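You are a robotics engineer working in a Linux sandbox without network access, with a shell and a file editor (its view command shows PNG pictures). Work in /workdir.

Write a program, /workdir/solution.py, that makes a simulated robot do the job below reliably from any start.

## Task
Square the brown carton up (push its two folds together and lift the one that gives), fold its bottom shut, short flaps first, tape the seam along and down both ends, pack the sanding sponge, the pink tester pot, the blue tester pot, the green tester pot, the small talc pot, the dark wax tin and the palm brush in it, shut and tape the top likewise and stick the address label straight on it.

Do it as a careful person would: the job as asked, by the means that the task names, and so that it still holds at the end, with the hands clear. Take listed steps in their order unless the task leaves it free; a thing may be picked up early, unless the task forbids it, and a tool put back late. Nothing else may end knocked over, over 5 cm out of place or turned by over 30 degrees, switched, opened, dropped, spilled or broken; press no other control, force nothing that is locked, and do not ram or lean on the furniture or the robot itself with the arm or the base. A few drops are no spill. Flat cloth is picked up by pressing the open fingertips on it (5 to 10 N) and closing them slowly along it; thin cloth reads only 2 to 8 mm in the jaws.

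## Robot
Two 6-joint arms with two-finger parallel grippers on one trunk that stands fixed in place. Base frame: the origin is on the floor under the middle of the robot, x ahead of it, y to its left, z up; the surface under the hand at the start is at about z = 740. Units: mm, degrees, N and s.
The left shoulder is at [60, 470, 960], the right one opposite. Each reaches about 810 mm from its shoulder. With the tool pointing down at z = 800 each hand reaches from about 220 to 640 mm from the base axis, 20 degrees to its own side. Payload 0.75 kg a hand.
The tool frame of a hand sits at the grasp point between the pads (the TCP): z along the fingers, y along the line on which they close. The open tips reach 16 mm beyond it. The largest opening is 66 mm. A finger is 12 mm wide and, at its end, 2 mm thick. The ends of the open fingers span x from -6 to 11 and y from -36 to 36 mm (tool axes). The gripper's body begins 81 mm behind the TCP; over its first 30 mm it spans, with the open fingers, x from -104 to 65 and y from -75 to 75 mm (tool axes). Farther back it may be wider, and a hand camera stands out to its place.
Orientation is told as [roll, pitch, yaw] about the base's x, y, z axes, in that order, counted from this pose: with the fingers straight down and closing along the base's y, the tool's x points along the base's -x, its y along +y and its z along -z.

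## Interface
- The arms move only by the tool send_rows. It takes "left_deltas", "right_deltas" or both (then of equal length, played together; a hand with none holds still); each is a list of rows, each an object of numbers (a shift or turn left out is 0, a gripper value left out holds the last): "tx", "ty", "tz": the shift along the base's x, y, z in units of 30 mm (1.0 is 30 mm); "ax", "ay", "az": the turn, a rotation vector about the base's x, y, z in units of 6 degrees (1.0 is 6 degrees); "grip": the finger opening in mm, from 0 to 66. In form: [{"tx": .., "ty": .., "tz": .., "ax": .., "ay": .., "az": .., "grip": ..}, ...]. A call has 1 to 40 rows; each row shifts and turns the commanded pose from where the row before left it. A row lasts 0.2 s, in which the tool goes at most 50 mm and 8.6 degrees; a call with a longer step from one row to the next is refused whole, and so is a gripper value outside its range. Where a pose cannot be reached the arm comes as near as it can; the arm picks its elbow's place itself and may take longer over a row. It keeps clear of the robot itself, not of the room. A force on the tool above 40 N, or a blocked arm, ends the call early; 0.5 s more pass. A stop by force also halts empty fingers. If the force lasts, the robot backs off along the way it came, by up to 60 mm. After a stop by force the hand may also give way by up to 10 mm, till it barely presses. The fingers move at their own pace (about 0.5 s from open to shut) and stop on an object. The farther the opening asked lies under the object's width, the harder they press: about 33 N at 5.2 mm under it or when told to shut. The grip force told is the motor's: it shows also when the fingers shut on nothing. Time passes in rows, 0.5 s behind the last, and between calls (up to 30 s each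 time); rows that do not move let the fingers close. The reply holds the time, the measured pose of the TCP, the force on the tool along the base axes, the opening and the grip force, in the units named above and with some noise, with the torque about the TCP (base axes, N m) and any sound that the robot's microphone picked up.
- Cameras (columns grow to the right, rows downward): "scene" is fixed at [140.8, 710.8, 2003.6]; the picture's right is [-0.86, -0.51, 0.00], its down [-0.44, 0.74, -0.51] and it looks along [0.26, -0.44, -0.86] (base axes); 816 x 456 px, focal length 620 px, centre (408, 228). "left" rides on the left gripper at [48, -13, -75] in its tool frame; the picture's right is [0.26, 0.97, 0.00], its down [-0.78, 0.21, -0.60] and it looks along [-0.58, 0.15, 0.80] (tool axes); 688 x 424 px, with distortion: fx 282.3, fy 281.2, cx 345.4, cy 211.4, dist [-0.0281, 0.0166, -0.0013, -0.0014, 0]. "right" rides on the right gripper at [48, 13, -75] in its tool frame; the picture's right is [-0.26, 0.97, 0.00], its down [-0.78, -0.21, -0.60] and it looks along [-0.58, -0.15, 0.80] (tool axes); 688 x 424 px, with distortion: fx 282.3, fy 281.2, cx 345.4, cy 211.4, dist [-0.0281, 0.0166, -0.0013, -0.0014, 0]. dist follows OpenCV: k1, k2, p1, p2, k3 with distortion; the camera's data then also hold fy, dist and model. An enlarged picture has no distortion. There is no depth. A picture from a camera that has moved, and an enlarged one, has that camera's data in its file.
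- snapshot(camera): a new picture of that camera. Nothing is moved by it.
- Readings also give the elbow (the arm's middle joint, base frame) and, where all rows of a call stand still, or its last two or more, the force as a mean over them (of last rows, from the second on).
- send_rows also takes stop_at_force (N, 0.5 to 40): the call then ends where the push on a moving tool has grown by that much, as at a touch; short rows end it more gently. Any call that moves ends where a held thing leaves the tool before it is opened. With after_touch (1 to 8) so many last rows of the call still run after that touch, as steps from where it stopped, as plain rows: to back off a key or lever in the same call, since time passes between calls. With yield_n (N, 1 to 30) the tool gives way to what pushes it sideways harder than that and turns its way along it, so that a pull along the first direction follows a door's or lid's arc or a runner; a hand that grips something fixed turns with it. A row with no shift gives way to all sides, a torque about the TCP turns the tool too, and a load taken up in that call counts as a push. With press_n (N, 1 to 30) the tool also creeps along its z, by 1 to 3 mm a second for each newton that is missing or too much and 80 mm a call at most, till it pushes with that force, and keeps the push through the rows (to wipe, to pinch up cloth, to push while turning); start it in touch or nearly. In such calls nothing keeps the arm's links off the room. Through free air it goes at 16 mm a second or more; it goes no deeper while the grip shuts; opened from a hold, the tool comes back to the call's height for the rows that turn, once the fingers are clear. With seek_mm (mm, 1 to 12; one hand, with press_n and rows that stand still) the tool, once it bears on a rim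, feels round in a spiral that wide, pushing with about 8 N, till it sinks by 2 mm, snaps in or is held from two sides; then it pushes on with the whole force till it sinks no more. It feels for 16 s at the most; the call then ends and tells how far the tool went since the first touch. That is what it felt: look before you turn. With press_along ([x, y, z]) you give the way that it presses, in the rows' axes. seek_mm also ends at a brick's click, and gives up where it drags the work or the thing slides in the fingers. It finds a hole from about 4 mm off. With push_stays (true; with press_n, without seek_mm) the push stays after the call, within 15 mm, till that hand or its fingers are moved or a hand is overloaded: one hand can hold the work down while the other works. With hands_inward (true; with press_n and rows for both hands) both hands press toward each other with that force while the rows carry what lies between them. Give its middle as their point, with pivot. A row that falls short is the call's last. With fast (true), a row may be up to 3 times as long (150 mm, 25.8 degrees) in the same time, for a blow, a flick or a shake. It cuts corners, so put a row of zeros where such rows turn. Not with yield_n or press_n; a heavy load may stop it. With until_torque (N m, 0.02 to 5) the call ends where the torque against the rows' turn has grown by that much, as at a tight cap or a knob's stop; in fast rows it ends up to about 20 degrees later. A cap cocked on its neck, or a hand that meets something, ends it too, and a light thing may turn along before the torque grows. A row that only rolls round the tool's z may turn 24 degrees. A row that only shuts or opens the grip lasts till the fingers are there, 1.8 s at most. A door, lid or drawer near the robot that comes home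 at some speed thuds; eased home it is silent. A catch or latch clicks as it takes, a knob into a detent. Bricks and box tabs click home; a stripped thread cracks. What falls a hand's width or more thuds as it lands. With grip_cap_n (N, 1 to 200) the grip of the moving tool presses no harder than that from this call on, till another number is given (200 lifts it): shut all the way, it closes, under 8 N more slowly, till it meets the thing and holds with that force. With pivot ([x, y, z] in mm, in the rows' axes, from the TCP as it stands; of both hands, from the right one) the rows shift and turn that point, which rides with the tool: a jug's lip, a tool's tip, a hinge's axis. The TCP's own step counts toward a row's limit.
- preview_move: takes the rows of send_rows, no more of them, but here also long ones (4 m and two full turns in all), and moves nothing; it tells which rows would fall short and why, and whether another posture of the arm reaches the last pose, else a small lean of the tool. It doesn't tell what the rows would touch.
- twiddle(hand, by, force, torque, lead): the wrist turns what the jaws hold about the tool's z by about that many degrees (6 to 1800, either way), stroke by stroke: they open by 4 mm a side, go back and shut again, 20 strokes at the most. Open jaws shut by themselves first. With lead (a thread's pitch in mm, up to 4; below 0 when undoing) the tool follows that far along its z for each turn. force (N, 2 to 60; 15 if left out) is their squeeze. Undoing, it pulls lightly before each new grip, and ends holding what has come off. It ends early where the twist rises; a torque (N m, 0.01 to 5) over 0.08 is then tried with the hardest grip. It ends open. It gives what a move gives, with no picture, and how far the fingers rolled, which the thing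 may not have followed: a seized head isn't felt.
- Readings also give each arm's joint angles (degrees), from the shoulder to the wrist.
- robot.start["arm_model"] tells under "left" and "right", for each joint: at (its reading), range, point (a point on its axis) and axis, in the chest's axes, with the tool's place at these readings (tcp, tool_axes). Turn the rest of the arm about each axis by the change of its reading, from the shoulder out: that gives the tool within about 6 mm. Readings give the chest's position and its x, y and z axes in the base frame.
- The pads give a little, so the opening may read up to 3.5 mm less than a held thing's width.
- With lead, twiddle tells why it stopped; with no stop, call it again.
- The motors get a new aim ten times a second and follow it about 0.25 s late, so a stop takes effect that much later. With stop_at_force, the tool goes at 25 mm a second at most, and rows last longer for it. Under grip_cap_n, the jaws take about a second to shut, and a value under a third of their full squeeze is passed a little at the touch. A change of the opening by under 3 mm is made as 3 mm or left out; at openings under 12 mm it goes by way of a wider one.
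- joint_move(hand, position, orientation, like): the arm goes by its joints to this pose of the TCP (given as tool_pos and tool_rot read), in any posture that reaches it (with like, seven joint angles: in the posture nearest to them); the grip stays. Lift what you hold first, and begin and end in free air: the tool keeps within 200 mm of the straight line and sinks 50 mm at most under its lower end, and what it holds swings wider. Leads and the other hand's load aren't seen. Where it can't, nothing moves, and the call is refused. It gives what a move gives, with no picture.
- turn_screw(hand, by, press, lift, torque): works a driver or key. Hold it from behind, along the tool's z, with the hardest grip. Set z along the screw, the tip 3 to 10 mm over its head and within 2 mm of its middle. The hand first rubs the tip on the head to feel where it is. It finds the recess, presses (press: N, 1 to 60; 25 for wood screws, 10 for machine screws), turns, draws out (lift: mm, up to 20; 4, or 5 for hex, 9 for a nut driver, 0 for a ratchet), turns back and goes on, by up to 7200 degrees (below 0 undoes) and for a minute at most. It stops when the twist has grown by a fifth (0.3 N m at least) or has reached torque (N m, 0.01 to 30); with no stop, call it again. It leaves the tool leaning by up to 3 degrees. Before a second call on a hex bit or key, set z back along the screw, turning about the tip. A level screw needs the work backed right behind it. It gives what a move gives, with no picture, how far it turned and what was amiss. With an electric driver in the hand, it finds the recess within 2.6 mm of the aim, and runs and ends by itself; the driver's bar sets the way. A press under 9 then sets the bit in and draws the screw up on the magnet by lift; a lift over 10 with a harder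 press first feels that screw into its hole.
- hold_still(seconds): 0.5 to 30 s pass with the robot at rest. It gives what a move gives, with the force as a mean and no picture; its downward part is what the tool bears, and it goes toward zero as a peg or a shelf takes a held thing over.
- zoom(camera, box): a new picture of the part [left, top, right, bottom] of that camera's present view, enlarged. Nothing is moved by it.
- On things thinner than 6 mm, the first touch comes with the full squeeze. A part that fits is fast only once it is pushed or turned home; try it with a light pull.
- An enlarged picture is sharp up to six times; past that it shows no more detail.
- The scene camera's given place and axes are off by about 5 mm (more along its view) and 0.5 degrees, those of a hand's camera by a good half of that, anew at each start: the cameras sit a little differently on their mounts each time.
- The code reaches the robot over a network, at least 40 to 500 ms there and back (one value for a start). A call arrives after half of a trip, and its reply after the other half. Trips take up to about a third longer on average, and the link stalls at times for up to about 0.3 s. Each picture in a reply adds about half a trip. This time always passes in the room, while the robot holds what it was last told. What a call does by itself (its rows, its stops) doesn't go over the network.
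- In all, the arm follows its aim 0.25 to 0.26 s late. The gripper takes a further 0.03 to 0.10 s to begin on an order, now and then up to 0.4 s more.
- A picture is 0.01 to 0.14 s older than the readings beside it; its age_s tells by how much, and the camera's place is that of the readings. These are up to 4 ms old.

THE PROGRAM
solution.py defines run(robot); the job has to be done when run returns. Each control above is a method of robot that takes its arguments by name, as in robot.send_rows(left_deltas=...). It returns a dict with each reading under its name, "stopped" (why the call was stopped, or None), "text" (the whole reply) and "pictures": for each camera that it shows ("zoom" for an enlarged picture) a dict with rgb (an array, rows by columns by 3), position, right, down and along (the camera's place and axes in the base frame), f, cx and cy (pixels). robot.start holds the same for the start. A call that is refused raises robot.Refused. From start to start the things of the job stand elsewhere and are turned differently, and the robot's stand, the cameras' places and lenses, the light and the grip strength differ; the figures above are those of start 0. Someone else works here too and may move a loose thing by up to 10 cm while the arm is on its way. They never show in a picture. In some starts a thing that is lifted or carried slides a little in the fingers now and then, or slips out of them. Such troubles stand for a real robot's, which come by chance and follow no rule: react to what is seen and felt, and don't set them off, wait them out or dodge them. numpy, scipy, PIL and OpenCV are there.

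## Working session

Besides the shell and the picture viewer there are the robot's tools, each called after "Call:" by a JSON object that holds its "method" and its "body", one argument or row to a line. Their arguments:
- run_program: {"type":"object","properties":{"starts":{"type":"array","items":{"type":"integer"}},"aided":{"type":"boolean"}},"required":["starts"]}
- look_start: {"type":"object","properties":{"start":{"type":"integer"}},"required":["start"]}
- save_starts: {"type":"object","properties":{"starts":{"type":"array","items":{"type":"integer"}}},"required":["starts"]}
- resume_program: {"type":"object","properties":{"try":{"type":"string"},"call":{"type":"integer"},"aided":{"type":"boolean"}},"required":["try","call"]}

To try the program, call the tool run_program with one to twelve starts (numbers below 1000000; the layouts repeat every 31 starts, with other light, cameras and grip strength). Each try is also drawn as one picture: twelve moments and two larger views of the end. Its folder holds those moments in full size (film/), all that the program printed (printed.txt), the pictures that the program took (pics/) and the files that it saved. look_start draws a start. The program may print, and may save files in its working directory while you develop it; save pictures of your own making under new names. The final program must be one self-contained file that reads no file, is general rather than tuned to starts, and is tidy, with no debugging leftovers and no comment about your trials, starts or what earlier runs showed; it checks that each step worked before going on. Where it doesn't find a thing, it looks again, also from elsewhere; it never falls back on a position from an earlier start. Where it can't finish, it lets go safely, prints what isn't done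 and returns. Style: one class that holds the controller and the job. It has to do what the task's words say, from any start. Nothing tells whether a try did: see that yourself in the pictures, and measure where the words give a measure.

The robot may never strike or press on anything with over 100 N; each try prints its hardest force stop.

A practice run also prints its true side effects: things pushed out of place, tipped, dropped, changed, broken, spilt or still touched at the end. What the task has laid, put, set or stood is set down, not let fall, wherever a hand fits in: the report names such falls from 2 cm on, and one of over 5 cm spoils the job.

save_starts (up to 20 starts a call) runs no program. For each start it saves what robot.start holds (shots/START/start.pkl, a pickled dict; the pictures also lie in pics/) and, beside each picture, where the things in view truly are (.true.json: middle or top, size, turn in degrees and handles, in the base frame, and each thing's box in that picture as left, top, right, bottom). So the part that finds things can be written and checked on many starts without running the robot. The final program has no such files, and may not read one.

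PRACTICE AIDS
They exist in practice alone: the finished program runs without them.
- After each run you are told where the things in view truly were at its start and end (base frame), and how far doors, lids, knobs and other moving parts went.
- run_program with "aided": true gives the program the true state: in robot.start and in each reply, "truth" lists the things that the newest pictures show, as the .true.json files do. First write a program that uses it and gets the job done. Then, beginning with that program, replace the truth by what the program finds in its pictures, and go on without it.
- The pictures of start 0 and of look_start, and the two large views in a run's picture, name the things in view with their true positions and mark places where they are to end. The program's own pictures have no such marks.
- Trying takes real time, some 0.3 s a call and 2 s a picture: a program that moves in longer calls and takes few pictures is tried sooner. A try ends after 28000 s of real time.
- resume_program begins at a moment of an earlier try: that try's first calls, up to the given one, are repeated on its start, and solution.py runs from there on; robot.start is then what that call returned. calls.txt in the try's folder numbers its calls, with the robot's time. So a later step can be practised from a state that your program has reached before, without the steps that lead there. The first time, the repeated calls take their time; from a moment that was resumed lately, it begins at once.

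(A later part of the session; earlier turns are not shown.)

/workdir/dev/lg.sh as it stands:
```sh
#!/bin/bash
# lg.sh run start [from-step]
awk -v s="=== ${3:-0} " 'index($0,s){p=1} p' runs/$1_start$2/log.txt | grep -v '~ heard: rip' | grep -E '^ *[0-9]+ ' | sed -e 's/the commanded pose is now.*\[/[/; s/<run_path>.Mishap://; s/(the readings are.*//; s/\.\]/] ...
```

```bash
cd /workdir; for s in 0 4; do echo "#### $s"; dev/lg.sh 080 $s 4 | awk '/=== 5/{exit} {print}'; done
```

```text
#### 0
 228 === 4 shut and tape the bottom: call 111 real 281 cpu 14
 234 approach v9 [381 24] -87 sk 86 [11 10 -0 -1] sh 0.39 | [378 23 881] yaw -87 V- tilt 0 th 86 lb12 rb12
 271 tucked l [375 108 884] err [-1 -4 6] F [-2 -0 2] gap 40.0 r [385 -64 879] err [-2 5 1] F [-1 1 1] gap 40.0
 271 >> in p52 [377 22 881] yaw -86 V- tilt 0 th 88 lb147 rb150
 281 find v10 [381 21] -86 sk 88 [89 90 -0 -1] sh 0.48 | [378 22 881] yaw -86 V- tilt 0 th 88 lb89 rb92
 289 approach v11 [382 20] -86 sk 87 [89 98 -2 -2] sh 0.21 | [378 22 881] yaw -86 V- tilt 0 th 88 lb89 rb92
 296 pinched l [463 72 971] err [-0 -0 2] F [7 -4 0] gap 2.5 r [299 -43 983] err [-1 -0 -1] F [-2 -1 3] gap 2.5
 296 taping spot 420 -50 -35 30.61
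 302 >> carried p59 [417 -49 882] yaw -34 V- tilt 0 th 88 lb89 rb92
 317 >> pressed p60 [421 -45 881] yaw -34 V- tilt 0 th 88 fb90 lb90 rb92
 331 >> shut p61 [419 -48 881] yaw -34 V- tilt 0 th 88 fb90 bb90 lb92 rb92
 331 shut l [380 -28 942] err [-3 -4 2] F [-4 4 24] gap 27.4 r [430 -123 1014] err [1 0 -5] F [2 1 -4] gap 0.0
 334 find v12 [420 -50] -34 sk 88 [90 89 94 94] sh 0.34 | [419 -48 881] yaw -34 V- tilt 0 th 88 fb90 bb90 lb92 rb92
 334 --- gun: call 155
 342 tape gun [648 -375] 2 sc 0.23 err [5 -1] 2.0
 352 tape gun [649 -372] 2 sc 0.98 err [5 0] 2.0
 362 tape gun [649 -375] 2 sc 0.35 err [5 -1] 2.0
 373 tape gun [649 -372] 3 sc 0.98 err [5 0] 2.0
 383 tape gun [649 -374] 2 sc 0.36 err [5 -1] 2.0
 391 gun r [474 -346 744] err [2 1 -0] F [-6 -2 5] gap 22.0
 402 gauge [-3.4 -0.7 3.5 0.1 -4 -0.4] [0.3 0.3 0.1]
 402 gauged roller [166 16 -45] err [-2 -0 0] F [-8 -14 -9] p79 c [-6 -6 3] tilt -1 [419 -48 880] yaw -34 V- tilt 0 th 88 fb90 bb90 lb92 rb92
 410 press roller [131 4 -53] err [0 4 -1] F [14 17 0]
 417 above roller [112 2 34] err [1 2 7] F [5 8 -2]
 419 landed roller [113 0 8] err [-3 0 -5] F [9 16 6]
 423 50 roller [54 -3 8] err [4 -3 -5] F [4 10 10] p80 c [-5 -8 1] tilt 0 [419 -48 880] yaw -34 V- tilt 0 th 88 fb90 bb90 lb92 rb92
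 441 -95 roller [-98 -5 8] err [-3 -5 -5] F [8 -11 -2]
 446 past roller [-138 1 12] err [2 1 -0] F [-0 1 -0]
 454 below roller [-117 1 -18] err [1 1 -6] F [-17 16 -3] p81 c [-5 -11 2] tilt 0 [418 -48 881] yaw -34 V- tilt 0 th 88 fb90 bb90 lb90 rb92
 461 down roller [-111 2 -66] err [-1 2 -6] F [-15 15 -4] p82 c [-5 -13 3] tilt 0 [419 -49 881] yaw -34 V- tilt 0 th 88 fb90 bb90 lb90 rb92
 464 cut 48
 466 cut 43
 467 cut 38
 469 cut 33
 471 cut 28
 474 ~ heard: snap
 476 off roller [-166 -3 43] err [4 -3 -2] F [2 -6 -11] p83 c [-1 -13 0] tilt 2 [419 -48 881] yaw -34 V- tilt 0 th 88 fb90 bb90 lb90 rb92
 500 taped False ['rip', 'rip', 'rip', 'rip', 'rip', 'rip', 'rip', 'rip', 'rip', 'rip', 'rip', 'rip', 'rip', 'snap']
 507 find v14 [421 -46] -34 sk 89 [86 89 92 91] sh 0.50 | [419 -45 881] yaw -33 V- tilt 0 th 88 fb90 bb90 lb90 rb92
 507 tape seen [0.2 0.2 nan]
 507 >> trouble p87 [419 -45 881] yaw -33 V- tilt 0 th 88 fb90 bb90 lb90 rb92
 507 !! LET GO the tape has not taken ['seal']
 514 find v15 [421 -46] -34 sk 89 [85 89 89 92] sh 0.45 | [419 -45 881] yaw -33 V- tilt 0 th 88 fb90 bb90 lb90 rb92
 520 approach v16 [421 -44] -34 sk 89 [83 88 86 90] sh 0.29 | [419 -45 881] yaw -33 V- tilt 0 th 88 fb90 bb90 lb90 rb92
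 529 >> shut p93 [421 -42 881] yaw -35 V- tilt 0 th 88 fb90 bb90 lb90 rb92
 529 shut l [374 -26 941] err [-10 -6 2] F [-1 -3 33] gap 27.7 r [329 -184 1071] err [-5 -2 -4] F [-0 -1 2] gap 65.9
 530 find v17 [426 -40] -37 sk 90 [90 88 87 88] sh 0.21 | [421 -42 881] yaw -35 V- tilt 0 th 88 fb90 bb90 lb90 rb92
 536 find v18 [424 -43] -35 sk 89 [84 90 88 87] sh 0.25 | [421 -42 881] yaw -35 V- tilt 0 th 88 fb90 bb90 lb90 rb92
 536 --- gun: call 267
 548 tape gun [653 -377] 1 sc 0.36 err [253 -388] -33.0
 558 gun r [474 -347 742] err [-2 -1 -2] F [-5 -2 4] gap 22.0
 568 gauge [-4.8 -1 1.2 -0.8 -5.6 0.1] [0.2 0.2 0.2]
 568 gauged roller [167 20 -47] err [1 1 -0] F [-8 -13 -10] p104 c [-6 -5 1] tilt -1 [422 -42 881] yaw -36 V- tilt 0 th 88 fb90 bb90 lb93 rb92
 579 press roller [121 0 -58] err [1 0 -6] F [15 17 0]
 585 above roller [101 1 27] err [1 1 -0] F [9 18 3]
 588 landed roller [116 3 17] err [0 3 5] F [7 14 11]
 592 50 roller [59 -1 17] err [9 -1 5] F [3 8 16] p105 c [4 -6 -0] tilt 0 [423 -41 880] yaw -35 V- tilt 0 th 88 fb90 bb90 lb93 rb92
 610 -95 roller [-101 -6 3] err [-6 -6 -10] F [8 -13 -3]
 614 past roller [-140 0 14] err [-1 0 2] F [6 -8 -6]
 619 ~ heard: snap, rip
 622 below roller [-122 3 -16] err [-0 3 -4] F [-18 20 -2] p106 c [6 -14 2] tilt 1 [424 -40 881] yaw -35 V- tilt 0 th 88 fb90 bb90 lb91 rb92
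 626 down roller [-121 3 -63] err [0 3 -2] F [-7 0 -2] p107 c [6 -14 3] tilt 0 [424 -40 881] yaw -35 V- tilt 0 th 88 fb90 bb90 lb91 rb92
 628 ~ heard: snap
 631 off roller [-166 -1 49] err [5 -1 4] F [7 -15 -13] p108 c [10 -15 4] tilt 0 [424 -40 881] yaw -36 V- tilt 0 th 88 fb90 bb90 lb91 rb92
 635 !! stopped stopped in row 3 (right hand): the force on the tool passed its limit at 40 N 
 661 taped False ['rip', 'rip', 'rip', 'rip', 'rip', 'rip', 'rip', 'rip', 'rip', 'snap', 'rip', 'rip', 'snap']
 667 find v20 [428 -37] -36 sk 89 [85 89 85 89] sh 0.48 | [426 -36 881] yaw -35 V- tilt 0 th 88 fb90 bb90 lb91 rb92
 667 tape seen [0.2 0.2 nan]
 667 >> trouble p112 [426 -36 881] yaw -35 V- tilt 0 th 88 fb90 bb90 lb91 rb92
 667 !! LET GO the tape has not taken ['seal']
 674 find v21 [427 -37] -36 sk 89 [85 89 83 89] sh 0.44 | [426 -36 881] yaw -35 V- tilt 0 th 88 fb90 bb90 lb91 rb92
 680 approach v22 [428 -35] -36 sk 90 [83 87 86 87] sh 0.24 | [426 -36 881] yaw -35 V- tilt 0 th 88 fb90 bb90 lb91 rb92
 689 >> shut p118 [424 -38 881] yaw -35 V- tilt 0 th 88 fb90 bb90 lb90 rb92
 689 shut l [383 -16 941] err [-8 -6 2] F [-5 2 36] gap 27.7 r [334 -182 1077] err [-1 -1 0] F [-1 -1 1] gap 65.5
 691 find v23 [428 -37] -36 sk 90 [90 89 86 86] sh 0.26 | [424 -38 881] yaw -35 V- tilt 0 th 88 fb90 bb90 lb91 rb92
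 697 find v24 [427 -39] -36 sk 89 [90 92 88 88] sh 0.27 | [424 -39 881] yaw -35 V- tilt 0 th 88 fb90 bb90 lb91 rb92
 697 --- gun: call 358
 709 tape gun [655 -385] -0 sc 0.26 err [249 -398] -39.0
 720 tape gun [671 -384] -0 sc 0.98 err [264 -398] -39.0
 732 tape gun [671 -386] -1 sc 0.37 err [265 -399] -39.0
 740 gun r [494 -349 744] err [-2 2 -0] F [-6 -0 6] gap 22.0
 752 gauge [-1.5 -0.2 4.8 -0.1 -10.6 -0.6] [0.2 0.1 0.1]
 752 gauged roller [170 37 -44] err [2 -1 -1] F [-8 -13 -9] p134 c [5 -7 1] tilt -1 [425 -39 881] yaw -35 V- tilt 0 th 88 fb90 bb90 lb91 rb92
 760 press roller [127 1 -59] err [1 1 -7] F [14 18 0]
 767 above roller [105 4 28] err [-1 4 1] F [9 23 7]
 770 landed roller [116 3 20] err [0 3 7] F [5 9 7]
 774 50 roller [60 1 20] err [10 1 7] F [4 9 17] p135 c [8 -7 1] tilt -2 [426 -38 881] yaw -35 V- tilt 0 th 88 fb90 bb90 lb91 rb92
 792 -95 roller [-98 -3 7] err [-3 -3 -5] F [10 -15 -3]
 792 !! limit right [90.2 52.2 17 -57.5 91.1 5.2] ['persist', 'seal', 'tape', 'move']
 795 !! limit right [90.9 52.7 17 -58.1 91.5 5.6] ['persist', 'seal', 'tape', 'settle']
 796 !! limit right [90.9 52.7 17 -58.1 91.5 5.6] ['persist', 'seal', 'tape', 'settle']
 797 past roller [-139 -4 11] err [-2 -0 1] F [-0 -3 -4]
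 797 !! limit right [91 52.3 18.6 -58.3 90.9 6.6] ['persist', 'seal', 'tape', 'move']
 802 !! stopped stopped in row 3 (right hand): the force on the tool passed its limit at 40 N 
 808 below roller [-86 -2 -22] err [26 -2 -10] F [-16 22 -2] p136 c [8 -11 1] tilt -1 [466 -58 881] yaw -23 V- tilt 0 th 88 fb90 bb90 lb90 rb92
 814 down roller [-79 -2 -72] err [22 -2 -12] F [-14 20 -5] p137 c [13 -8 -1] tilt -1 [477 -62 881] yaw -22 V- tilt 0 th 88 fb90 bb90 lb90
 816 cut 48
 818 cut 43
 820 cut 38
 821 cut 33
 823 cut 28
 823 ~ heard: snap
 826 !! limit right [84.3 44.7 17 -39.2 90 9.2] ['persist', 'seal', 'tape', 'move']
 829 off roller [-163 -13 25] err [2 -3 -12] F [-6 12 -3] p138 c [12 -14 2] tilt -1 [480 -63 881] yaw -22 V- tilt 0 th 88 fb90 bb90 lb90
 854 taped True ['rip', 'rip', 'rip', 'rip', 'rip', 'rip', 'rip', 'rip', 'rip', 'rip', 'rip', 'rip', 'snap']
 860 find v26 [482 -64] -22 sk 89 [86 92 88 94] sh 0.48 | [480 -64 881] yaw -22 V- tilt 0 th 88 fb90 bb90 lb90 rb92
 860 tape seen [0.2 0.1 nan]
#### 4
 320 === 4 shut and tape the bottom: call 148 real 386 cpu 15
 326 approach v9 [365 18] -87 sk 86 [12 13 1 -0] sh 0.45 | [364 18 881] yaw -88 V- tilt 0 th 87 lb12 rb12
 366 tucked l [361 101 881] err [-1 -7 3] F [-3 -0 2] gap 40.0 r [367 -69 881] err [-2 5 3] F [-1 0 1] gap 40.0
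 366 >> in p58 [363 14 881] yaw -88 V- tilt 0 th 88 lb149 rb149
 376 find v10 [364 14] -87 sk 89 [94 93 2 -0] sh 0.35 | [363 15 881] yaw -88 V- tilt 0 th 88 lb91 rb91
 385 approach v11 [367 14] -88 sk 88 [94 96 0 1] sh 0.38 | [363 15 881] yaw -88 V- tilt 0 th 88 lb91 rb91
 391 pinched l [449 65 970] err [2 2 1] F [-6 5 1] gap 2.5 r [282 -48 985] err [-1 0 1] F [0 -1 5] gap 2.4
 391 taping spot 380 -50 -30 38.46
 398 >> carried p65 [378 -52 881] yaw -31 V- tilt 0 th 88 lb91 rb91
 414 >> pressed p66 [381 -50 881] yaw -29 V- tilt 0 th 88 fb90 lb91 rb91
 429 >> shut p67 [380 -52 881] yaw -28 V- tilt 0 th 88 fb90 bb90 lb91 rb91
 429 shut l [343 -25 941] err [2 2 1] F [0 1 26] gap 27.8 r [395 -120 1016] err [-1 3 -4] F [0 0 -4] gap 0.0
 432 find v12 [379 -50] -28 sk 88 [90 89 90 88] sh 0.41 | [380 -52 881] yaw -29 V- tilt 0 th 88 fb90 bb90 lb91 rb91
 432 --- gun: call 190
 442 tape gun [551 -372] 1 sc 0.29 err [6 -1] 2.0
 456 tape gun [552 -367] 1 sc 0.90 err [7 4] 2.0
 468 tape gun [551 -371] 1 sc 0.31 err [6 -1] 2.0
 481 tape gun [551 -367] 1 sc 0.91 err [6 4] 2.0
 493 tape gun [551 -371] 2 sc 0.40 err [6 -1] 2.0
 505 gun r [372 -343 743] err [-1 0 -1] F [-4 -2 7] gap 21.8
 517 gauge [-5.8 1 2.7 -1.6 -1.1 1.1] [0.1 0.2 0.1]
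 517 gauged roller [162 8 -45] err [1 1 1] F [-8 -12 -10] p85 c [-3 3 5] tilt 4 [379 -53 881] yaw -29 V- tilt 0 th 88 fb90 bb90 lb91
 528 press roller [119 3 -50] err [-0 3 2] F [13 13 -1]
 534 above roller [101 -0 27] err [1 -0 0] F [9 16 4]
 537 landed roller [119 -3 7] err [3 -3 -5] F [3 2 2]
 541 50 roller [103 -20 -17] err [53 -20 -29] F [15 14 -1] p86 c [-3 10 4] tilt 0 [378 -53 881] yaw -28 V- tilt 0 th 88 fb90 bb90 lb91
 552 ~ heard: snap
 560 -95 roller [-108 -10 -8] err [-13 -10 -20] F [6 -10 -5]
 566 past roller [-139 1 13] err [0 1 0] F [1 -2 -3]
 574 below roller [-79 -0 -7] err [32 -0 5] F [-7 12 0] p87 c [-2 10 5] tilt -6 [318 -19 881] yaw -31 V- tilt 0 th 88 fb90 bb90 rb91
 581 down roller [-59 2 -48] err [42 2 24] F [-7 11 4] p88 c [-11 19 11] tilt -19 [318 -18 881] yaw -31 V- tilt 0 th 88 bb90 lb91 rb91
 587 off roller [-175 -4 32] err [-4 -4 -13] F [-1 3 -10] p89 c [0 4 12] tilt -9 [318 -19 881] yaw -31 V- tilt 0 th 88 fb90 bb90 rb91
 616 taped False ['rip', 'rip', 'rip', 'snap']
 623 find v14 [317 -13] -31 sk 87 [88 85 85 84] sh 0.38 | [318 -14 881] yaw -31 V- tilt 0 th 88 fb90 bb90 lb91 rb91
 623 tape seen [0 nan 0.2]
 623 >> trouble p93 [318 -14 881] yaw -31 V- tilt 0 th 88 fb90 bb90 lb91 rb91
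 623 !! LET GO the tape has not taken ['seal']
 633 find v15 [319 -15] -31 sk 89 [86 87 86 88] sh 0.39 | [318 -15 881] yaw -31 V- tilt 0 th 88 fb90 bb90 rb91
 639 approach v16 [317 -13] -31 sk 88 [86 85 92 91] sh 0.42 | [318 -15 881] yaw -31 V- tilt 0 th 88 fb90 bb90 lb91 rb91
 647 !! stopped stopped in row 9 (left hand): the force on the tool passed its limit at 40 N 
 652 >> shut p99 [322 -5 881] yaw -31 V- tilt 0 th 88 fb90 bb90 lb95 rb91
 652 shut l [273 4 941] err [-8 -4 1] F [-2 -3 28] gap 27.8 r [412 -175 1027] err [14 -2 -25] F [2 0 0] gap 66.0
 654 find v17 [323 -5] -31 sk 89 [90 90 90 91] sh 0.38 | [322 -5 881] yaw -31 V- tilt 0 th 88 fb90 bb90 lb95 rb91
 654 --- gun: call 293
 664 tape gun [558 -387] -2 sc 0.26 err [204 -360] -51.0
 677 tape gun [561 -383] -1 sc 0.91 err [206 -356] -51.0
 689 tape gun [559 -386] -1 sc 0.35 err [7 -1] 0.0
 702 tape gun [561 -381] -1 sc 0.90 err [8 4] 0.0
 715 tape gun [559 -387] -1 sc 0.39 err [7 -0] 0.0
 725 gun r [387 -348 744] err [3 1 0] F [-5 -2 6] gap 21.8
 737 gauge [-4 1 3.2 -1.6 -6.1 0.9] [0.2 0.3 0.1]
 737 gauged roller [161 24 -46] err [-0 0 -0] F [-5 -12 -8] p117 c [-5 3 4] tilt 1 [324 -3 881] yaw -31 V- tilt 0 th 88 fb90 bb90 lb95 rb92
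 748 press roller [121 2 -57] err [2 2 -5] F [10 15 0]
 754 above roller [100 -1 27] err [0 -1 -0] F [1 2 -10]
 757 landed roller [114 -0 10] err [-1 -0 -3] F [1 2 1]
 761 50 roller [107 -17 -15] err [57 -17 -28] F [13 17 2] p118 c [-4 8 3] tilt 0 [324 -3 881] yaw -31 V- tilt 0 th 88 fb90 bb89 lb95 rb92
 772 ~ heard: snap
 780 -95 roller [-110 -7 -8] err [-15 -7 -21] F [12 -15 -9]
 780 !! limit right [101.4 52.5 17 -60 91.8 6.7] ['persist', 'seal', 'tape', 'move']
 784 !! limit right [102.4 53.2 17 -60.9 92.4 7.3] ['persist', 'seal', 'tape', 'settle']
 785 !! limit right [102.4 53.2 17 -60.9 92.4 7.3] ['persist', 'seal', 'tape', 'settle']
 786 past roller [-134 -6 8] err [1 -1 -1] F [7 -8 -6]
 786 !! limit right [102.9 55.4 17 -61.9 91.9 8.4] ['persist', 'seal', 'tape', 'move']
 788 !! limit right [103 56.3 17 -62.4 91.7 8.9] ['persist', 'seal', 'tape', 'settle']
 790 !! limit right [103.1 56.5 17 -62.7 91.7 8.7] ['persist', 'seal', 'tape', 'move']
 794 below roller [-78 5 -9] err [33 5 3] F [-16 18 4] p119 c [-5 10 4] tilt -8 [308 37 881] yaw -20 V- tilt 0 th 92 fb90 bb90 rb91
 801 down roller [-59 6 -51] err [42 6 21] F [-13 16 5] p120 c [-16 17 10] tilt -21 [308 36 881] yaw -19 V- tilt 0 th 92 fb90 bb90 rb91
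 804 !! limit right [95.3 42.7 17 -41.2 90.3 11.9] ['persist', 'seal', 'tape', 'move']
 807 off roller [-173 -5 24] err [-5 -1 -18] F [-2 2 -9] p121 c [-8 5 16] tilt -19 [308 36 881] yaw -19 V- tilt 0 th 92 fb90 bb90 rb91
 833 taped False ['rip', 'rip', 'rip', 'snap']
 840 find v19 [307 37] -19 sk 92 [90 87 82 86] sh 0.38 | [308 37 881] yaw -19 V- tilt 0 th 92 fb90 bb90 lb91 rb91
 840 tape seen [-0 nan 0.1]
 840 >> trouble p125 [308 37 881] yaw -19 V- tilt 0 th 92 fb90 bb90 lb91 rb91
 840 !! LET GO the tape has not taken ['seal']
 851 find v20 [308 36] -20 sk 93 [89 89 83 90] sh 0.36 | [308 37 881] yaw -19 V- tilt 0 th 92 fb90 bb90 lb91 rb91
 858 approach v21 [308 37] -20 sk 93 [89 89 95 85] sh 0.39 | [308 37 881] yaw -19 V- tilt 0 th 92 fb90 bb90 lb91 rb91
 867 >> shut p131 [310 44 880] yaw -21 V- tilt 0 th 92 fb90 bb90 lb92 rb96
 867 shut l [259 46 940] err [-7 -5 1] F [-3 -7 38] gap 27.8 r [403 -169 1049] err [4 -2 -10] F [6 2 -1] gap 65.8
 869 find v22 [310 45] -21 sk 93 [89 85 88 92] sh 0.32 | [310 44 880] yaw -21 V- tilt 0 th 92 fb90 bb90 lb92 rb97
 869 --- gun: call 391
 879 tape gun [568 -391] -2 sc 0.41 err [271 -411] -74.0
 891 gun r [393 -349 744] err [-0 2 -0] F [-5 -2 5] gap 21.8
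 904 gauge [-4.8 1.3 4.4 -1.4 -6.3 0.8] [0.1 0.3 0.1]
 904 gauged roller [160 26 -46] err [-2 0 -0] F [-9 -14 -10] p139 c [-5 4 4] tilt 2 [310 45 880] yaw -21 V- tilt 0 th 92 fb90 bb90 lb93 rb98
 913 press roller [120 2 -59] err [-1 2 -7] F [15 18 1]
 920 above roller [99 1 27] err [-1 1 -0] F [7 15 0]
 923 landed roller [118 -2 6] err [2 -2 -6] F [8 18 6]
 926 50 roller [108 -20 -17] err [58 -20 -29] F [15 21 2] p140 c [-4 9 2] tilt 1 [310 45 880] yaw -21 V- tilt 0 th 92 fb90 bb90 lb93 rb98
 931 ~ heard: snap
 946 -95 roller [-110 -7 -7] err [-15 -7 -19] F [10 -16 -8]
 950 past roller [-138 0 13] err [1 0 0] F [6 -9 -5]
 958 below roller [-71 3 -8] err [40 3 4] F [-11 18 -1] p141 c [-10 6 14] tilt -15 [290 114 881] yaw 2 V- tilt 0 th 88 fb90 bb89 rb90
 966 down roller [-57 3 -51] err [44 3 21] F [-10 16 1] p142 c [-18 12 16] tilt -22 [289 114 881] yaw 2 V- tilt 0 th 88 fb90 bb89 lb91 rb90
 968 !! limit right [96.5 41.3 17 -35.7 86.8 6.2] ['persist', 'seal', 'tape', 'move']
 972 off roller [-164 -4 40] err [4 -1 -3] F [-0 3 -8] p143 c [-15 6 20] tilt -31 [289 114 881] yaw 3 V- tilt 0 th 88 fb90 bb89 rb90
 998 taped False ['rip', 'rip', 'snap']
1005 find v24 [288 114] 3 sk 87 [88 84 86 87] sh 0.36 | [289 115 881] yaw 2 V- tilt 0 th 88 fb90 bb89 lb91 rb90
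1005 tape seen [0 nan nan]
1005 >> trouble p147 [289 115 881] yaw 2 V- tilt 0 th 88 fb90 bb89 lb91 rb90
1005 !! LET GO the tape has not taken ['seal']
1018 END real 1488.99
```

```bash
cd /workdir && for s in 6 19 13 11; do echo "#### $s"; dev/lg.sh 080 $s 4 | grep -E 'tape gun|\. gun|LET|stopped' | cut -c1-170; done
```

```text
#### 6
 431 tape gun [504 -422] 2 sc 0.38 err [6 -1] 2.0
 442 !! LET GO the hand has missed the gun's handle ['seal', 'take_gun', 'take_gun']
 502 tape gun [504 -419] 2 sc 0.28 err [5 1] 2.0
 514 tape gun [505 -422] 1 sc 0.98 err [7 1] 2.0
 523 tape gun [504 -419] 2 sc 0.25 err [5 1] 2.0
 535 tape gun [505 -420] 1 sc 0.99 err [7 2] 2.0
 543 tape gun [504 -419] 2 sc 0.23 err [5 1] 2.0
 555 tape gun [504 -420] 1 sc 0.99 err [6 2] 2.0
 568 !! LET GO the hand has missed the gun's handle ['seal', 'take_gun', 'take_gun']
 613 tape gun [503 -420] 2 sc 0.36 err [5 1] 2.0
 624 !! LET GO the hand has missed the gun's handle ['seal', 'take_gun', 'take_gun']
#### 19
 476 tape gun [505 -315] 2 sc 0.39 err [3 0] 2.0
 486 !! LET GO the hand has missed the gun's handle ['seal', 'take_gun', 'take_gun']
 528 tape gun [501 -325] -4 sc 0.23 err [5 6] 2.0
 540 tape gun [506 -318] 2 sc 0.87 err [5 -1] 2.0
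 553 tape gun [505 -316] 2 sc 0.25 err [3 -0] 2.0
 565 tape gun [507 -317] 2 sc 0.88 err [6 -1] 2.0
 578 tape gun [505 -317] 2 sc 0.25 err [3 -0] 2.0
 590 tape gun [507 -317] 2 sc 0.87 err [6 -0] 2.0
 603 !! LET GO the hand has missed the gun's handle ['seal', 'take_gun', 'take_gun']
 643 tape gun [505 -315] 2 sc 0.40 err [3 -0] 2.0
 654 !! LET GO the hand has missed the gun's handle ['seal', 'take_gun', 'take_gun']
#### 13
 369 tape gun [652 -275] 1 sc 0.30 err [1 0] 2.0
 380 tape gun [653 -273] 1 sc 0.60 err [2 2] 2.0
 387 tape gun [652 -275] 1 sc 0.35 err [1 0] 2.0
 398 tape gun [653 -274] 1 sc 0.60 err [2 1] 2.0
 406 tape gun [652 -275] 1 sc 0.34 err [1 0] 2.0
 416 tape gun [653 -274] 1 sc 0.60 err [2 1] 2.0
 428 !! LET GO the hand has missed the gun's handle ['seal', 'take_gun', 'take_gun']
 462 !! LET GO the carton is not to be seen ['find_carton']
 506 tape gun [652 -276] 1 sc 0.33 err [1 -0] 2.0
 517 tape gun [654 -272] 1 sc 0.81 err [3 2] 2.0
 525 tape gun [653 -275] 1 sc 0.32 err [2 0] 2.0
 535 tape gun [654 -273] 1 sc 0.82 err [3 2] 2.0
 543 tape gun [654 -274] 1 sc 0.30 err [2 -0] 2.0
 554 tape gun [654 -273] 1 sc 0.81 err [3 1] 2.0
 567 !! LET GO the hand has missed the gun's handle ['seal', 'take_gun', 'take_gun']
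#### 11
 309 !! stopped stopped in row 30 (left hand): the force on the tool passed its limit at 40 N 
 316 !! stopped stopped in row 7 (left hand): the force on the tool passed its limit at 40 N 
 318 !! LET GO stopped in row 7 (left hand): the force on the tool passed its limit at 40 N 
 448 tape gun [650 -377] 2 sc 0.33 err [3 -2] 2.0
 460 tape gun [650 -373] 2 sc 0.99 err [2 -0] 2.0
 471 tape gun [650 -377] 2 sc 0.33 err [3 -2] 2.0
 483 tape gun [649 -375] 2 sc 0.99 err [1 -0] 2.0
 494 tape gun [650 -377] 2 sc 0.33 err [3 -2] 2.0
 506 tape gun [649 -375] 2 sc 0.99 err [2 0] 2.0
 520 !! LET GO the hand has missed the gun's handle ['seal', 'take_gun', 'take_gun']
 560 tape gun [651 -374] 2 sc 0.45 err [3 -0] 2.0
 693 !! LET GO the tape has not taken ['seal']
```

```bash
cd /workdir && for s in 6 19 13 11 3 1; do echo "#### $s"; dev/lg.sh 080 $s 4 | grep -E ' gun r' | cut -c1-170; done; for s in 9 3 11 1 15; do echo "#### $s"; dev/lg.sh 080 $s 4 | awk '/ gauge /{p=1} p{print} /tape seen/{exit}' | sed 's/ yaw.*//' | cut -c1-130; done
```

```text
#### 6
 442 gun r [325 -396 808] err [-3 -2 64] F [-5 -1 7] gap 0.0
 568 gun r [333 -417 830] err [6 -26 86] F [5 -2 1] gap 0.0
 624 gun r [328 -418 893] err [2 -27 149] F [-1 -0 -0] gap 0.0
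#### 19
 486 gun r [288 -291 819] err [-40 -1 75] F [-0 -1 2] gap 0.0
 603 gun r [315 -238 905] err [-16 52 161] F [-0 1 1] gap 0.0
 654 gun r [298 -281 817] err [-30 9 73] F [0 -1 2] gap 0.0
#### 13
 428 gun r [486 -286 790] err [10 -43 46] F [-5 -2 4] gap 0.0
 567 gun r [489 -287 782] err [12 -44 38] F [-2 -2 4] gap 0.0
#### 11
 520 gun r [488 -309 819] err [15 38 75] F [-2 -2 3] gap 0.0
 572 gun r [476 -346 748] err [2 2 4] F [-5 -2 4] gap 22.0
#### 3
 457 gun r [384 -306 745] err [2 1 1] F [-4 -1 5] gap 21.8
 620 gun r [384 -303 745] err [2 2 1] F [-6 -4 6] gap 21.8
 852 gun r [400 -241 839] err [12 65 95] F [-5 -5 2] gap 0.0
#### 1
 414 gun r [389 -393 746] err [1 2 2] F [-3 -1 -0] gap 21.8
 588 gun r [398 -393 745] err [1 2 1] F [-5 -2 4] gap 21.8
#### 9
 381 gauge [-2.4 -1.6 3.7 -0.3 -1.4 1.1] [0.2 0.3 0.2]
 381 gauged roller [163 9 -41] err [-1 1 1] F [-7 -12 -8] p65 c [-2 0 2] tilt -2 [358 -11 881]
 390 press roller [124 4 -48] err [3 4 4] F [12 15 -2]
 396 above roller [99 0 27] err [-2 0 -0] F [6 18 2]
 399 landed roller [114 -1 10] err [-1 -1 -2] F [3 5 6]
 402 50 roller [55 -4 9] err [5 -4 -3] F [3 9 11] p66 c [-2 0 0] tilt -1 [357 -12 881]
 420 -95 roller [-94 -5 5] err [1 -5 -7] F [8 -10 -0]
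 424 past roller [-141 -1 12] err [-2 -1 -1] F [11 -12 -8]
 429 below roller [-129 2 -17] err [2 2 -5] F [-17 14 -3] p67 c [-1 -4 -4] tilt -1 [358 -12 881]
 435 down roller [-127 2 -67] err [-2 2 -7] F [-16 13 -4] p68 c [-1 -4 -3] tilt 0 [358 -12 881]
 437 cut 48
 439 cut 43
 440 cut 38
 442 cut 33
 444 cut 28
 446 ~ heard: snap
 449 off roller [-170 -2 36] err [1 -2 -9] F [-2 5 -8] p69 c [-1 -4 -3] tilt -1 [358 -12 881]
 475 taped False ['rip', 'rip', 'rip', 'rip', 'rip', 'rip', 'rip', 'rip', 'rip', 'rip', 'rip', 'rip', 'rip', 'snap']
 481 find v12 [361 -9] -29 sk 87 [86 88 87 87] sh 0.33 | [359 -9 881]
 481 tape seen [0.2 0.2 nan]
#### 3
 469 gauge [-0.2 -0.4 3.1 0.3 -5 -0.9] [0.1 0.2 0.2]
 469 gauged roller [171 17 -43] err [2 -1 -1] F [-6 -13 -9] p75 c [-5 -1 1] tilt 0 [369 -33 881]
 475 press roller [137 1 -58] err [1 1 -6] F [13 15 -1]
 481 above roller [116 1 26] err [1 1 -1] F [8 17 2]
 484 landed roller [114 -0 7] err [-2 -0 -6] F [6 15 6]
 488 50 roller [53 -3 7] err [3 -3 -5] F [3 10 10] p76 c [-3 -2 2] tilt 0 [369 -33 881]
 506 -95 roller [-96 -4 8] err [-1 -4 -5] F [8 -9 -0]
 510 past roller [-140 1 13] err [-1 1 1] F [9 -10 -7]
 518 below roller [-121 2 -18] err [1 2 -6] F [-18 15 -4] p77 c [-2 -4 2] tilt 1 [369 -34 881]
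 525 down roller [-118 2 -66] err [1 2 -6] F [-12 7 -6] p78 c [-2 -5 2] tilt 1 [369 -34 881]
 527 cut 48
 529 cut 43
 531 cut 38
 533 cut 33
 535 cut 28
 537 ~ heard: snap
 540 off roller [-168 -3 42] err [3 -3 -3] F [1 -2 -10] p79 c [-2 -6 3] tilt 0 [369 -35 881]
 568 taped False ['rip', 'rip', 'rip', 'rip', 'rip', 'rip', 'rip', 'rip', 'rip', 'rip', 'rip', 'rip', 'rip', 'snap']
 575 find v12 [372 -26] -29 sk 88 [83 84 89 88] sh 0.39 | [371 -28 881]
 575 tape seen [0.2 nan 0.2]
#### 11
 585 gauge [-0 0.7 6.7 -0.2 -0.8 0.2] [0 0.4 0.2]
 585 gauged roller [166 10 -42] err [2 1 -2] F [6 9 -0] p102 c [-2 0 4] tilt 0 [414 -48 881]
 595 press roller [127 0 -52] err [0 0 -0] F [13 15 -2]
 600 above roller [108 0 27] err [1 0 -0] F [7 19 3]
 603 landed roller [113 -1 10] err [-2 -1 -2] F [2 3 1]
 606 50 roller [54 -4 9] err [4 -4 -4] F [4 9 11] p103 c [-3 -1 3] tilt 1 [415 -48 881]
 626 -95 roller [-96 -7 5] err [-1 -7 -8] F [8 -9 0]
 630 past roller [-138 -0 13] err [1 -0 0] F [11 -12 -8]
 639 below roller [-121 2 -17] err [2 2 -5] F [-17 16 -3] p104 c [-3 -6 8] tilt 1 [416 -47 881]
 645 down roller [-117 2 -67] err [0 2 -7] F [-16 11 -5] p105 c [-3 -7 8] tilt 1 [416 -47 881]
 648 cut 48
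 650 cut 43
 652 cut 38
 654 cut 33
 656 cut 28
 658 ~ heard: snap
 661 off roller [-164 -1 40] err [6 -1 -5] F [-1 2 -10] p106 c [-1 -6 5] tilt 3 [417 -47 881]
 687 taped False ['rip', 'rip', 'rip', 'rip', 'rip', 'rip', 'rip', 'rip', 'rip', 'rip', 'rip', 'rip', 'rip', 'snap']
 693 find v19 [418 -47] -34 sk 88 [85 84 88 91] sh 0.35 | [417 -47 881]
 693 tape seen [0.2 0.2 nan]
#### 1
 425 gauge [-0.9 0.8 6.8 -0.4 -4.3 -0.1] [0.1 0.4 0 ]
 425 gauged roller [162 21 -43] err [-3 0 -1] F [-9 -12 -9] p85 c [-5 -1 4] tilt 1 [384 -57 881]
 432 press roller [136 1 -52] err [1 1 0] F [13 12 -1]
 438 above roller [116 -0 27] err [1 -0 -0] F [7 11 -2]
 440 landed roller [112 -3 7] err [-4 -3 -6] F [8 11 4]
 444 50 roller [51 -5 7] err [1 -5 -6] F [4 9 10] p86 c [-5 -1 3] tilt 1 [384 -57 881]
 461 -95 roller [-96 -6 6] err [-1 -6 -7] F [6 -9 -1]
 466 past roller [-140 1 12] err [-1 1 -0] F [6 -11 -7]
 473 below roller [-125 2 -16] err [2 2 -4] F [-15 13 -3] p87 c [-4 -4 4] tilt 0 [384 -57 881]
 478 down roller [-123 0 -67] err [0 0 -6] F [-14 12 -5] p88 c [-3 -4 4] tilt 1 [385 -57 881]
 480 cut 48
 482 cut 43
 484 cut 38
 486 cut 33
 487 cut 28
 490 ~ heard: snap
 492 off roller [-170 -3 43] err [1 -3 -2] F [-2 3 -10] p89 c [-5 -6 5] tilt 1 [385 -57 881]
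 517 taped False ['rip', 'rip', 'rip', 'rip', 'rip', 'rip', 'rip', 'rip', 'rip', 'rip', 'rip', 'rip', 'rip', 'rip', 'snap']
 524 find v17 [388 -51] -29 sk 88 [85 86 91 94] sh 0.45 | [387 -51 881]
 524 tape seen [0.2 0.2 nan]
#### 15
 514 gauge [1.3 1.6 3.5 -1.3 -8 0.2] [0.1 0.2 0.3]
 514 gauged roller [161 30 -40] err [-3 2 1] F [-7 -13 -8] p93 c [-5 1 1] tilt 0 [371 -22 881]
 524 press roller [117 2 -58] err [-4 2 -6] F [13 16 -1]
 530 above roller [100 0 27] err [-1 0 0] F [8 20 7]
 533 landed roller [111 -2 9] err [-4 -2 -3] F [2 4 1]
 537 50 roller [53 -3 9] err [3 -3 -4] F [4 10 12] p94 c [-2 0 3] tilt -1 [371 -22 881]
 556 -95 roller [-104 -5 2] err [-9 -5 -11] F [7 -9 -3]
 562 past roller [-137 -1 11] err [2 -1 -2] F [-2 1 1]
 571 below roller [-118 3 -19] err [1 3 -7] F [-17 18 -2] p95 c [-0 -2 4] tilt -1 [370 -24 881]
 577 down roller [-117 3 -64] err [-2 3 -4] F [-12 8 -4] p96 c [0 -2 5] tilt 0 [371 -24 881]
 580 cut 48
 582 cut 43
 584 cut 38
 586 cut 33
 588 cut 28
 590 ~ heard: snap
 593 off roller [-166 -2 45] err [4 -2 0] F [8 -16 -14] p97 c [1 -2 4] tilt 0 [371 -24 881]
 620 taped False ['rip', 'rip', 'rip', 'rip', 'rip', 'rip', 'rip', 'rip', 'rip', 'rip', 'rip', 'snap']
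 627 find v19 [373 -16] -29 sk 88 [85 88 87 94] sh 0.35 | [373 -17 881]
 627 tape seen [0.2 0.2 nan]
```

```bash
cd /workdir && cat src/b_poses.py; grep -n "def gun_solids" -A22 src/*.py; grep -n "def fit_gun" -A16 src/d_find.py; grep -n "def tape_seen" -A22 src/d_find.py
```

```text
# The carton: half its length and width, its flaps, and the height of its rim bottom up and upright.
HALF_LENGTH, HALF_WIDTH, HALF_HEIGHT, FLAP = 120.0, 85.0, 55.5, 85.0
LYING, INVERTED, UPRIGHT = TABLE, 936.5, 854.5
CORNER = np.array([HALF_LENGTH + 3, HALF_WIDTH + 3])

# Balls that cover a hand (x, y, z from the fingertip, radius), and the robot's deck as a block.
HAND_BALLS = np.array([(0, -33, -6, 6), (0, 33, -6, 6), (0, -38, -40, 13), (0, 38, -40, 13), (0, -40, -75, 20), (0, 40, -75, 20),
                       (0, -55, -112, 22), (0, 55, -112, 22), (0, 0, -115, 28), (52, 0, -100, 24), (-72, 0, -138, 32),
                       (0, 0, -165, 45), (0, 0, -216, 45)], float)
DECK = (np.array([-135.0, 0.0, 593.0]), np.eye(3), np.array([300.0, 800.0, 300.0]))


def arm_balls(hand, q, carried=()):
    """Centres and radii of balls that cover forearm, hand and what it carries."""
    tip, tool, elbow, wrist, _ = chain(hand, q)
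    balls = np.vstack([HAND_BALLS, *carried])
    forearm = [wrist + (elbow - wrist) * share for share in (0.2, 0.4, 0.6, 0.8, 1.0)]
    return np.vstack([tip + balls[:, :3] @ tool.T, forearm]), np.concatenate([balls[:, 3], [40.0] * 5])


def block_distance(points, block):
    centre, frame, half = block
    beyond = np.abs((points - centre) @ frame) - half
    return np.linalg.norm(np.maximum(beyond, 0), axis=1) + np.minimum(beyond.max(axis=1), 0)


def level_axes(yaw):
    return heading(yaw), heading(yaw + 90)


def tilted(along, across, lean_along, lean_across, camera):
    """Axes of a hand whose jaws close across, with its body leant along and across by so many degrees."""
    upright = axes(leaning(-along, lean_along), camera * along)
    return turn(np.cross(EZ, across) * lean_across) @ upright


def reaching(hand, tip, lean):
    """Axes of a hand whose body leans toward its shoulder, with its camera toward the robot."""
    return axes(leaning(unit(at_height(tip - SHOULDER[hand], 0)), lean), -EX)


def stand_grip(centre, yaw, tipped, tilt=32.0, splay=0.0, back=0.0, depth=36.0):
    """Both hands on the short flaps that face the robot, the lying carton being tipped up so far."""
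    u, v = level_axes(yaw)
    body = turn(-u * tipped)
    fingers = leaning(v, 90 - tilt)
    poses = {}
    for hand in HANDS:
        flap = about_z(SIDE[hand] * splay)
        tip = SIDE[hand] * 122 * u - 52 * v + 5 * EZ + flap @ (-(FLAP - depth) * v - fingers * back)
        poses[hand] = (centre + body @ tip, body @ flap @ axes(fingers, -EZ))
    return poses


def short_flap_grip(rim, yaw, hand, fold, lean, radius=50.0):
    """A hand that holds the short flap on its side from above, folded inward so far."""
    u, v = level_axes(yaw)
    flap = turn(-v * SIDE[hand] * fold)
    hinge = rim + SIDE[hand] * HALF_LENGTH * u - 3.5 * EZ
    return hinge + flap @ (EZ * radius + SIDE[hand] * 2 * u), flap @ axes(leaning(-v, lean), -v)


def on_flap(hinge, inward, fold, radius, off=5.0):
    """The point so far off the outer face of a flap."""
    c, s = cos_sin(fold)
    return hinge + inward * (radius * s - off * c) + EZ * (radius * c + off * s)


def flap_force(inward, fold, radius):
    """The push that folds a long flap so far."""
    c, s = cos_sin(fold)
    return (inward * c - EZ * s) * (100 + 7.5 * fold) / radius


def by_finger(point, frame, outward, opening=66.0):
    """The pose at which the fingertip that lies toward outward is at the point."""
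    across = frame[:, 1] * np.sign(frame[:, 1] @ outward)
    return point - across * opening / 2, frame


def corner_pinch(middle, turned, roll, tilt, force=0.0, off=0.0):
    """Both hands with two opposite corners between their open fingers, on a line through the middle that is turned so far."""
    line = heading(turned)
    poses = {}
    for hand in HANDS:
        inward = -SIDE[hand] * line
        frame = turn(np.cross(EZ, inward) * tilt) @ turn(line * roll) @ axes(inward, EZ)
        poses[hand] = (middle - inward * (norm(CORNER) - 22 + off), frame, inward * force)
    return poses


def gun_axes(travel, lean):
    """The tape gun on its roller, with its handle leant so far toward where it travels."""
    c, s = cos_sin(lean)
    return np.column_stack([-EZ * c - travel * s, -travel * c + EZ * s, np.cross(EZ, travel)])


# The tape gun's frame lies in its roller: x away from the handle, y toward the roll, z up as it lies.
GUN_HOLD = (np.array([-176.0, 33.0, -28.0]), axes(np.array([np.sin(0.7), 0, -np.cos(0.7)]), EX))
GUN_WEIGHT = (4.0, np.array([-120.0, 50.0, 0.0]))
GUN_BALLS = np.array([(0, 0, 0, 28), (-50, 25, 0, 35), (-107, 60, 0, 62), (-220, 33, 0, 18), (-285, 33, 0, 18)], float)
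GUN_ROLL, GUN_HANDLE = np.array([-107.5, 60.0, 0.0]), np.array([-230.4, 32.0, -4.0])
ROLLER, ROLLER_HEIGHT = 12.5, 771.0


def gun_balls(hold):
    """Balls that cover the gun, as seen from the fingertips that hold it."""
    return np.column_stack([(GUN_BALLS[:, :3] - hold[0]) @ hold[1], GUN_BALLS[:, 3]])


def viewing(hand, eye, target, side):
    """The pose at which a hand's camera, on the given side of the hand, sees the target above the fingers."""
    sight = np.array([-0.30, -0.07 * SIDE[hand], 1.0])
    frame = axes(target - eye, side) @ axes(sight, EX).T
    return eye - frame @ np.array([48.0, 13.0 * SIDE[hand], -75.0 - TIP]), frame


# The goods: width and height, and how each goes in. The tall ones stay in the middle, clear of the short flaps' arcs.
# place and entry are (u, v); camera is the hand camera's bearing from u; the hand leans toward it and tilts toward the middle.
Good = namedtuple("Good", "width height hue strength banded place entry camera lean tilt")
GOODS = {"sanding sponge": Good(50.0, 25.0, None, 0, True, (87, -34), (66, -32), 90, 12, 27),
         "pink tester pot": Good(44.0, 44.0, 22, 0.2, True, (20, -55), (20, -38), 180, 15, 20),
         "blue tester pot": Good(44.0, 44.0, -127, 0.2, True, (20, 55), (20, 38), 180, 15, 20),
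         "green tester pot": Good(44.0, 44.0, 111, 0.11, True, (20, 0), (-26, 0), 180, 12, 0),
         "small talc pot": Good(52.0, 44.0, -14, 0.09, True, (-21, -30), (-30, -30), 180, 6, 12),
         "dark wax tin": Good(54.0, 26.0, 45, 0.3, True, (85, 50), (80, 44), 0, -29, 24),
         "palm brush": Good(38.0, 43.0, 59, 0.35, False, (-19, 31), (-32, 31), 180, 6, 12)}
FLOOR, BITE, SPONGE_OFFSET = 747.0, 19.0, 24.0
LABEL_HALF, LABEL_HEIGHT = 57.0, 815.0


def label_grip(nip, yaw, pitch, slant):
    """The right hand with one finger over and one under a label that points along yaw and so far down; it comes in at a slant."""
    return nip, axes(leaning(heading(yaw), 90 - pitch), heading(yaw - 90)) @ about_y(slant)


def upright_block(middle, yaw, half_length, half_width, top):
    return at_height(middle, TABLE), about_z(yaw), np.array([half_length, half_width, top - TABLE])


def block_round(solids, frame):
    corners = np.vstack(solids) @ frame
    return frame @ (corners.min(axis=0) + corners.max(axis=0)) / 2, frame, np.ptp(corners, axis=0) / 2
src/d_find.py:102:def gun_solids(roller, frame):
src/d_find.py-103-    """The gun's roll and handle."""
src/d_find.py-104-    return [roller + solid @ frame.T for solid in (cylinder(GUN_ROLL - 25 * EZ, 53.6, 50.0), cuboid(GUN_HANDLE, 64 * EX, 9.2 * EY, 16 * EZ))]
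src/d_find.py-105-
src/d_find.py-106-
src/d_find.py-107-def spot_gun(views, middle, half):
src/d_find.py-108-    """The gun's roller as it lies, by the red of its hub and handle."""
src/d_find.py-109-    points, plan = ground_plan(views, middle, half, ROLLER_HEIGHT + 25)
src/d_find.py-110-    red = hued(plan, 25, 0.3)
src/d_find.py-111-    ahead, aside = (GUN_HANDLE - GUN_ROLL)[:2]
src/d_find.py-112-    hub = disc(red, 0, 36) - disc(red, 42, 54)
src/d_find.py-113-    place, yaw, score = best_of(points, lambda yaw: (hub + cover(red, 200, lambda a, b: (np.abs(a - ahead) < 60) & (np.abs(b - aside) < 12), yaw)) / 2,
src/d_find.py-114-                                np.arange(-30, 31, 3))
src/d_find.py-115-    return fit_gun(views, place, yaw)._replace(score=score)
src/d_find.py-116-
src/d_find.py-117-
src/d_find.py-118-def fit_gun(views, roll, yaw):
src/d_find.py-119-    def roller(p):
src/d_find.py-120-        return at_height(p, ROLLER_HEIGHT) - about_z(p[2]) @ GUN_ROLL
src/d_find.py-121-
src/d_find.py-122-    def stage(p):
src/d_find.py-123-        return [Sight(view, gun_solids(roller(p), about_z(p[2])), brownness) for view in views]
src/d_find.py-124-
118:def fit_gun(views, roll, yaw):
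119-    def roller(p):
120-        return at_height(p, ROLLER_HEIGHT) - about_z(p[2]) @ GUN_ROLL
121-
122-    def stage(p):
123-        return [Sight(view, gun_solids(roller(p), about_z(p[2])), brownness) for view in views]
124-
125-    values, shares = max((fit(stage, [*roll[:2], yaw + by], [8, 8, 5], (14, 10, 6, 3, 3)) for by in (-8, 0, 8)), key=lambda pair: pair[1].sum())
126-    return Found(roller(values), values[2], shares.max())
127-
128-
129-def seek_carton(views, guess, radius, turns=(0,)):
130-    """The carton, shifted and turned to where it best covers what is brown."""
131-    height = guess.rim[2] + (HALF_WIDTH * cos_sin(guess.skew)[1] if guess.rim[2] == LYING else 0)
132-    turned = [guess._replace(yaw=guess.yaw + by) for by in turns]
133-    sought = [seek([Sight(view, solids_of(carton), None) for view in views], looks_brown, height, radius, radius / 12) for carton in turned]
134-    best = np.argmax([score for _, score in sought])
161:def tape_seen(views, carton):
162-    """How much more orange than the card beside it the seam is, and the middle of either end; nan for what no view shows."""
163-    top, (u, v) = carton.rim + 3.5 * EZ, level_axes(carton.yaw)
164-    faces = [(EZ, top + np.outer(np.linspace(-110, 110, 12), u))]
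165-    faces += [(end * u, top + end * CORNER[0] * u - np.outer(np.linspace(14, 36, 6), EZ)) for end in (-1, 1)]
166-    found = []
167-    for normal, points in faces:
168-        gains = []
169-        for view in views:
170-            strip, *beside = (brownness(sample(view.rgb, project(view, points + aside * v))) for aside in (0, -55, 55))
171-            shown = np.minimum(strip, np.max(beside, axis=0)) > 0.08
172-            if unit(view.eye - points[0]) @ normal > 0.2 and shown.mean() > 0.6:
173-                gains.append(np.median((strip - np.max(beside, axis=0))[shown]))
174-        found.append(max(gains, default=np.nan))
175-    return np.array(found)
```

```bash
cd /workdir && grep -n "take_gun" runs/080_start6/trace.txt | head -8 | cut -c1-150; echo; grep -n -B4 "take_gun" runs/080_start13/trace.txt | tail -12 | cut -c1-150; echo; awk '/gauged/{p=1} p' runs/080_start9/log.txt | cut -c1-60 | head -24; ls runs/080_start9 | head -50 | tr '\n' ' '; grep -n "" runs/080_start6/calls.txt | sed -n 215,225p | cut -c1-400
```

```text
112:184 431 take_gun/swing:942 n39 | r [291 -405 870] e[9 -10  3] F[4 4 0] g46 
113:187 433 take_gun/take_gun:1506 n4 | r [291 -405 870] e[2 -10 81] F[4 4 0] g46 
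114:188 434 take_gun/settle:871 n2 | r [291 -405 870] e[2 -10 81] F[4 4 -1] g46 
115:189 435 take_gun/settle:871 n2 | r [290 -405 870] e[2 -10 81] F[3 5 -2] g46 
116:190 437 take_gun/take_gun:1508 n5 | r [324 -402 830] e[-0 -7 79] F[-6 -1 3] g46 
117:191 438 take_gun/settle:871 n2 | r [324 -396 811] e[-0 -2 60] F[0 1 3] g46 
118:192 439 take_gun/settle:871 n2 | r [324 -396 811] e[-0 -2 60] F[2 0 3] g46 
119:193 440 take_gun/take_gun:1510 n2 | r [324 -397 808] e[-4 -3 64] F[-7 -2 6] g46 

150-272 535 tour/swing:942 n19 | r [457 -442 982] e[-0 -53 35] F[-4 1 0] g66 
151:275 543 take_gun/swing:942 n33 | r [437 -289 909] e[5 -45 42] F[-1 1 -7] g46 
152-278 549 tour/swing:942 n23 | r [409 -289 1091] e[5 -57 50] F[-6 -6 -6] g66 
153-280 554 tour/swing:942 n19 | r [456 -444 983] e[-1 -55 36] F[0 -1 4] g66 
154:283 559 take_gun/take_gun:1506 n19 | r [448 -291 836] e[9 -47 47] F[-5 -3 3] g66 
155:284 560 take_gun/settle:871 n5 | r [449 -292 834] e[10 -48 45] F[-3 -2 3] g66 
156:285 560 take_gun/settle:871 n5 | r [448 -292 832] e[9 -47 43] F[-4 -3 4] g66 
157:286 562 take_gun/take_gun:1508 n5 | r [483 -289 793] e[8 -45 42] F[-5 -2 6] g66 
158:287 563 take_gun/settle:871 n5 | r [485 -287 790] e[11 -44 39] F[-6 -4 4] g66 
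159:288 564 take_gun/settle:871 n4 | r [485 -287 789] e[11 -44 38] F[-5 -4 4] g66 
160:289 565 take_gun/take_gun:1510 n2 | r [487 -287 781] e[10 -43 37] F[-4 -1 5] g66 
161:290 567 take_gun/grip:885 n3 | r [489 -287 782] e[12 -44 38] F[-2 -2 4] g0 

 381  gauged roller [163.   9. -41.] err [-1.  1.  1.] F [ -
 385   ~ heard: rip
 390  press roller [124.   4. -48.] err [3. 4. 4.] F [12. 15
 390   ~ heard: rip, rip
 396  above roller [99.  0. 27.] err [-2.  0. -0.] F [ 6. 18
 399  landed roller [114.  -1.  10.] err [-1. -1. -2.] F [3.
 399   ~ heard: rip
 402  50 roller [55. -4.  9.] err [ 5. -4. -3.] F [ 3.  9. 1
 412   ~ heard: rip, rip, rip, rip, rip
 420  -95 roller [-94.  -5.   5.] err [ 1. -5. -7.] F [  8. 
 420   ~ heard: rip
 424  past roller [-141.   -1.   12.] err [-2. -1. -1.] F [ 
 426   ~ heard: rip
 428   ~ heard: rip
 429  below roller [-129.    2.  -17.] err [ 2.  2. -5.] F [
 429   ~ heard: rip
 435  down roller [-127.    2.  -67.] err [-2.  2. -7.] F [-
 437  cut 48
 439  cut 43
 440  cut 38
 442  cut 33
 444  cut 28
 446   ~ heard: snap
 449  off roller [-170.   -2.   36.] err [ 1. -2. -9.] F [-2
cal.pkl calls.txt film film.png log.txt pics printed.txt solution.py state_1.pkl state_1p.pkl state_2.pkl state_3.pkl state_4.pkl state_4g.pkl trace.txt v001_approach.pkl v002_find.pkl v003_approach.pkl v004_find.pkl v005_approach.pkl v006_find.pkl v007_approach.pkl v008_find.pkl v009_approach.pkl v010_find.pkl v011_gauge.pkl v012_find.pkl v013_find.pkl v014_approach.pkl v015_find.pkl v016_gauge.pkl v017_find.pkl v018_find.pkl v019_approach.pkl v020_find.pkl v021_gauge.pkl v022_find.pkl 215:215 475.1 s snapshot
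216:216 479.1 s send_rows
217:217 479.4 s snapshot
218:218 479.9 s zoom
219:219 482.9 s send_rows
220:220 483.2 s snapshot
221:221 486.8 s send_rows
222:222 487.1 s snapshot
223:223 489.5 s send_rows
224:224 489.8 s snapshot
225:225 490.3 s zoom
```

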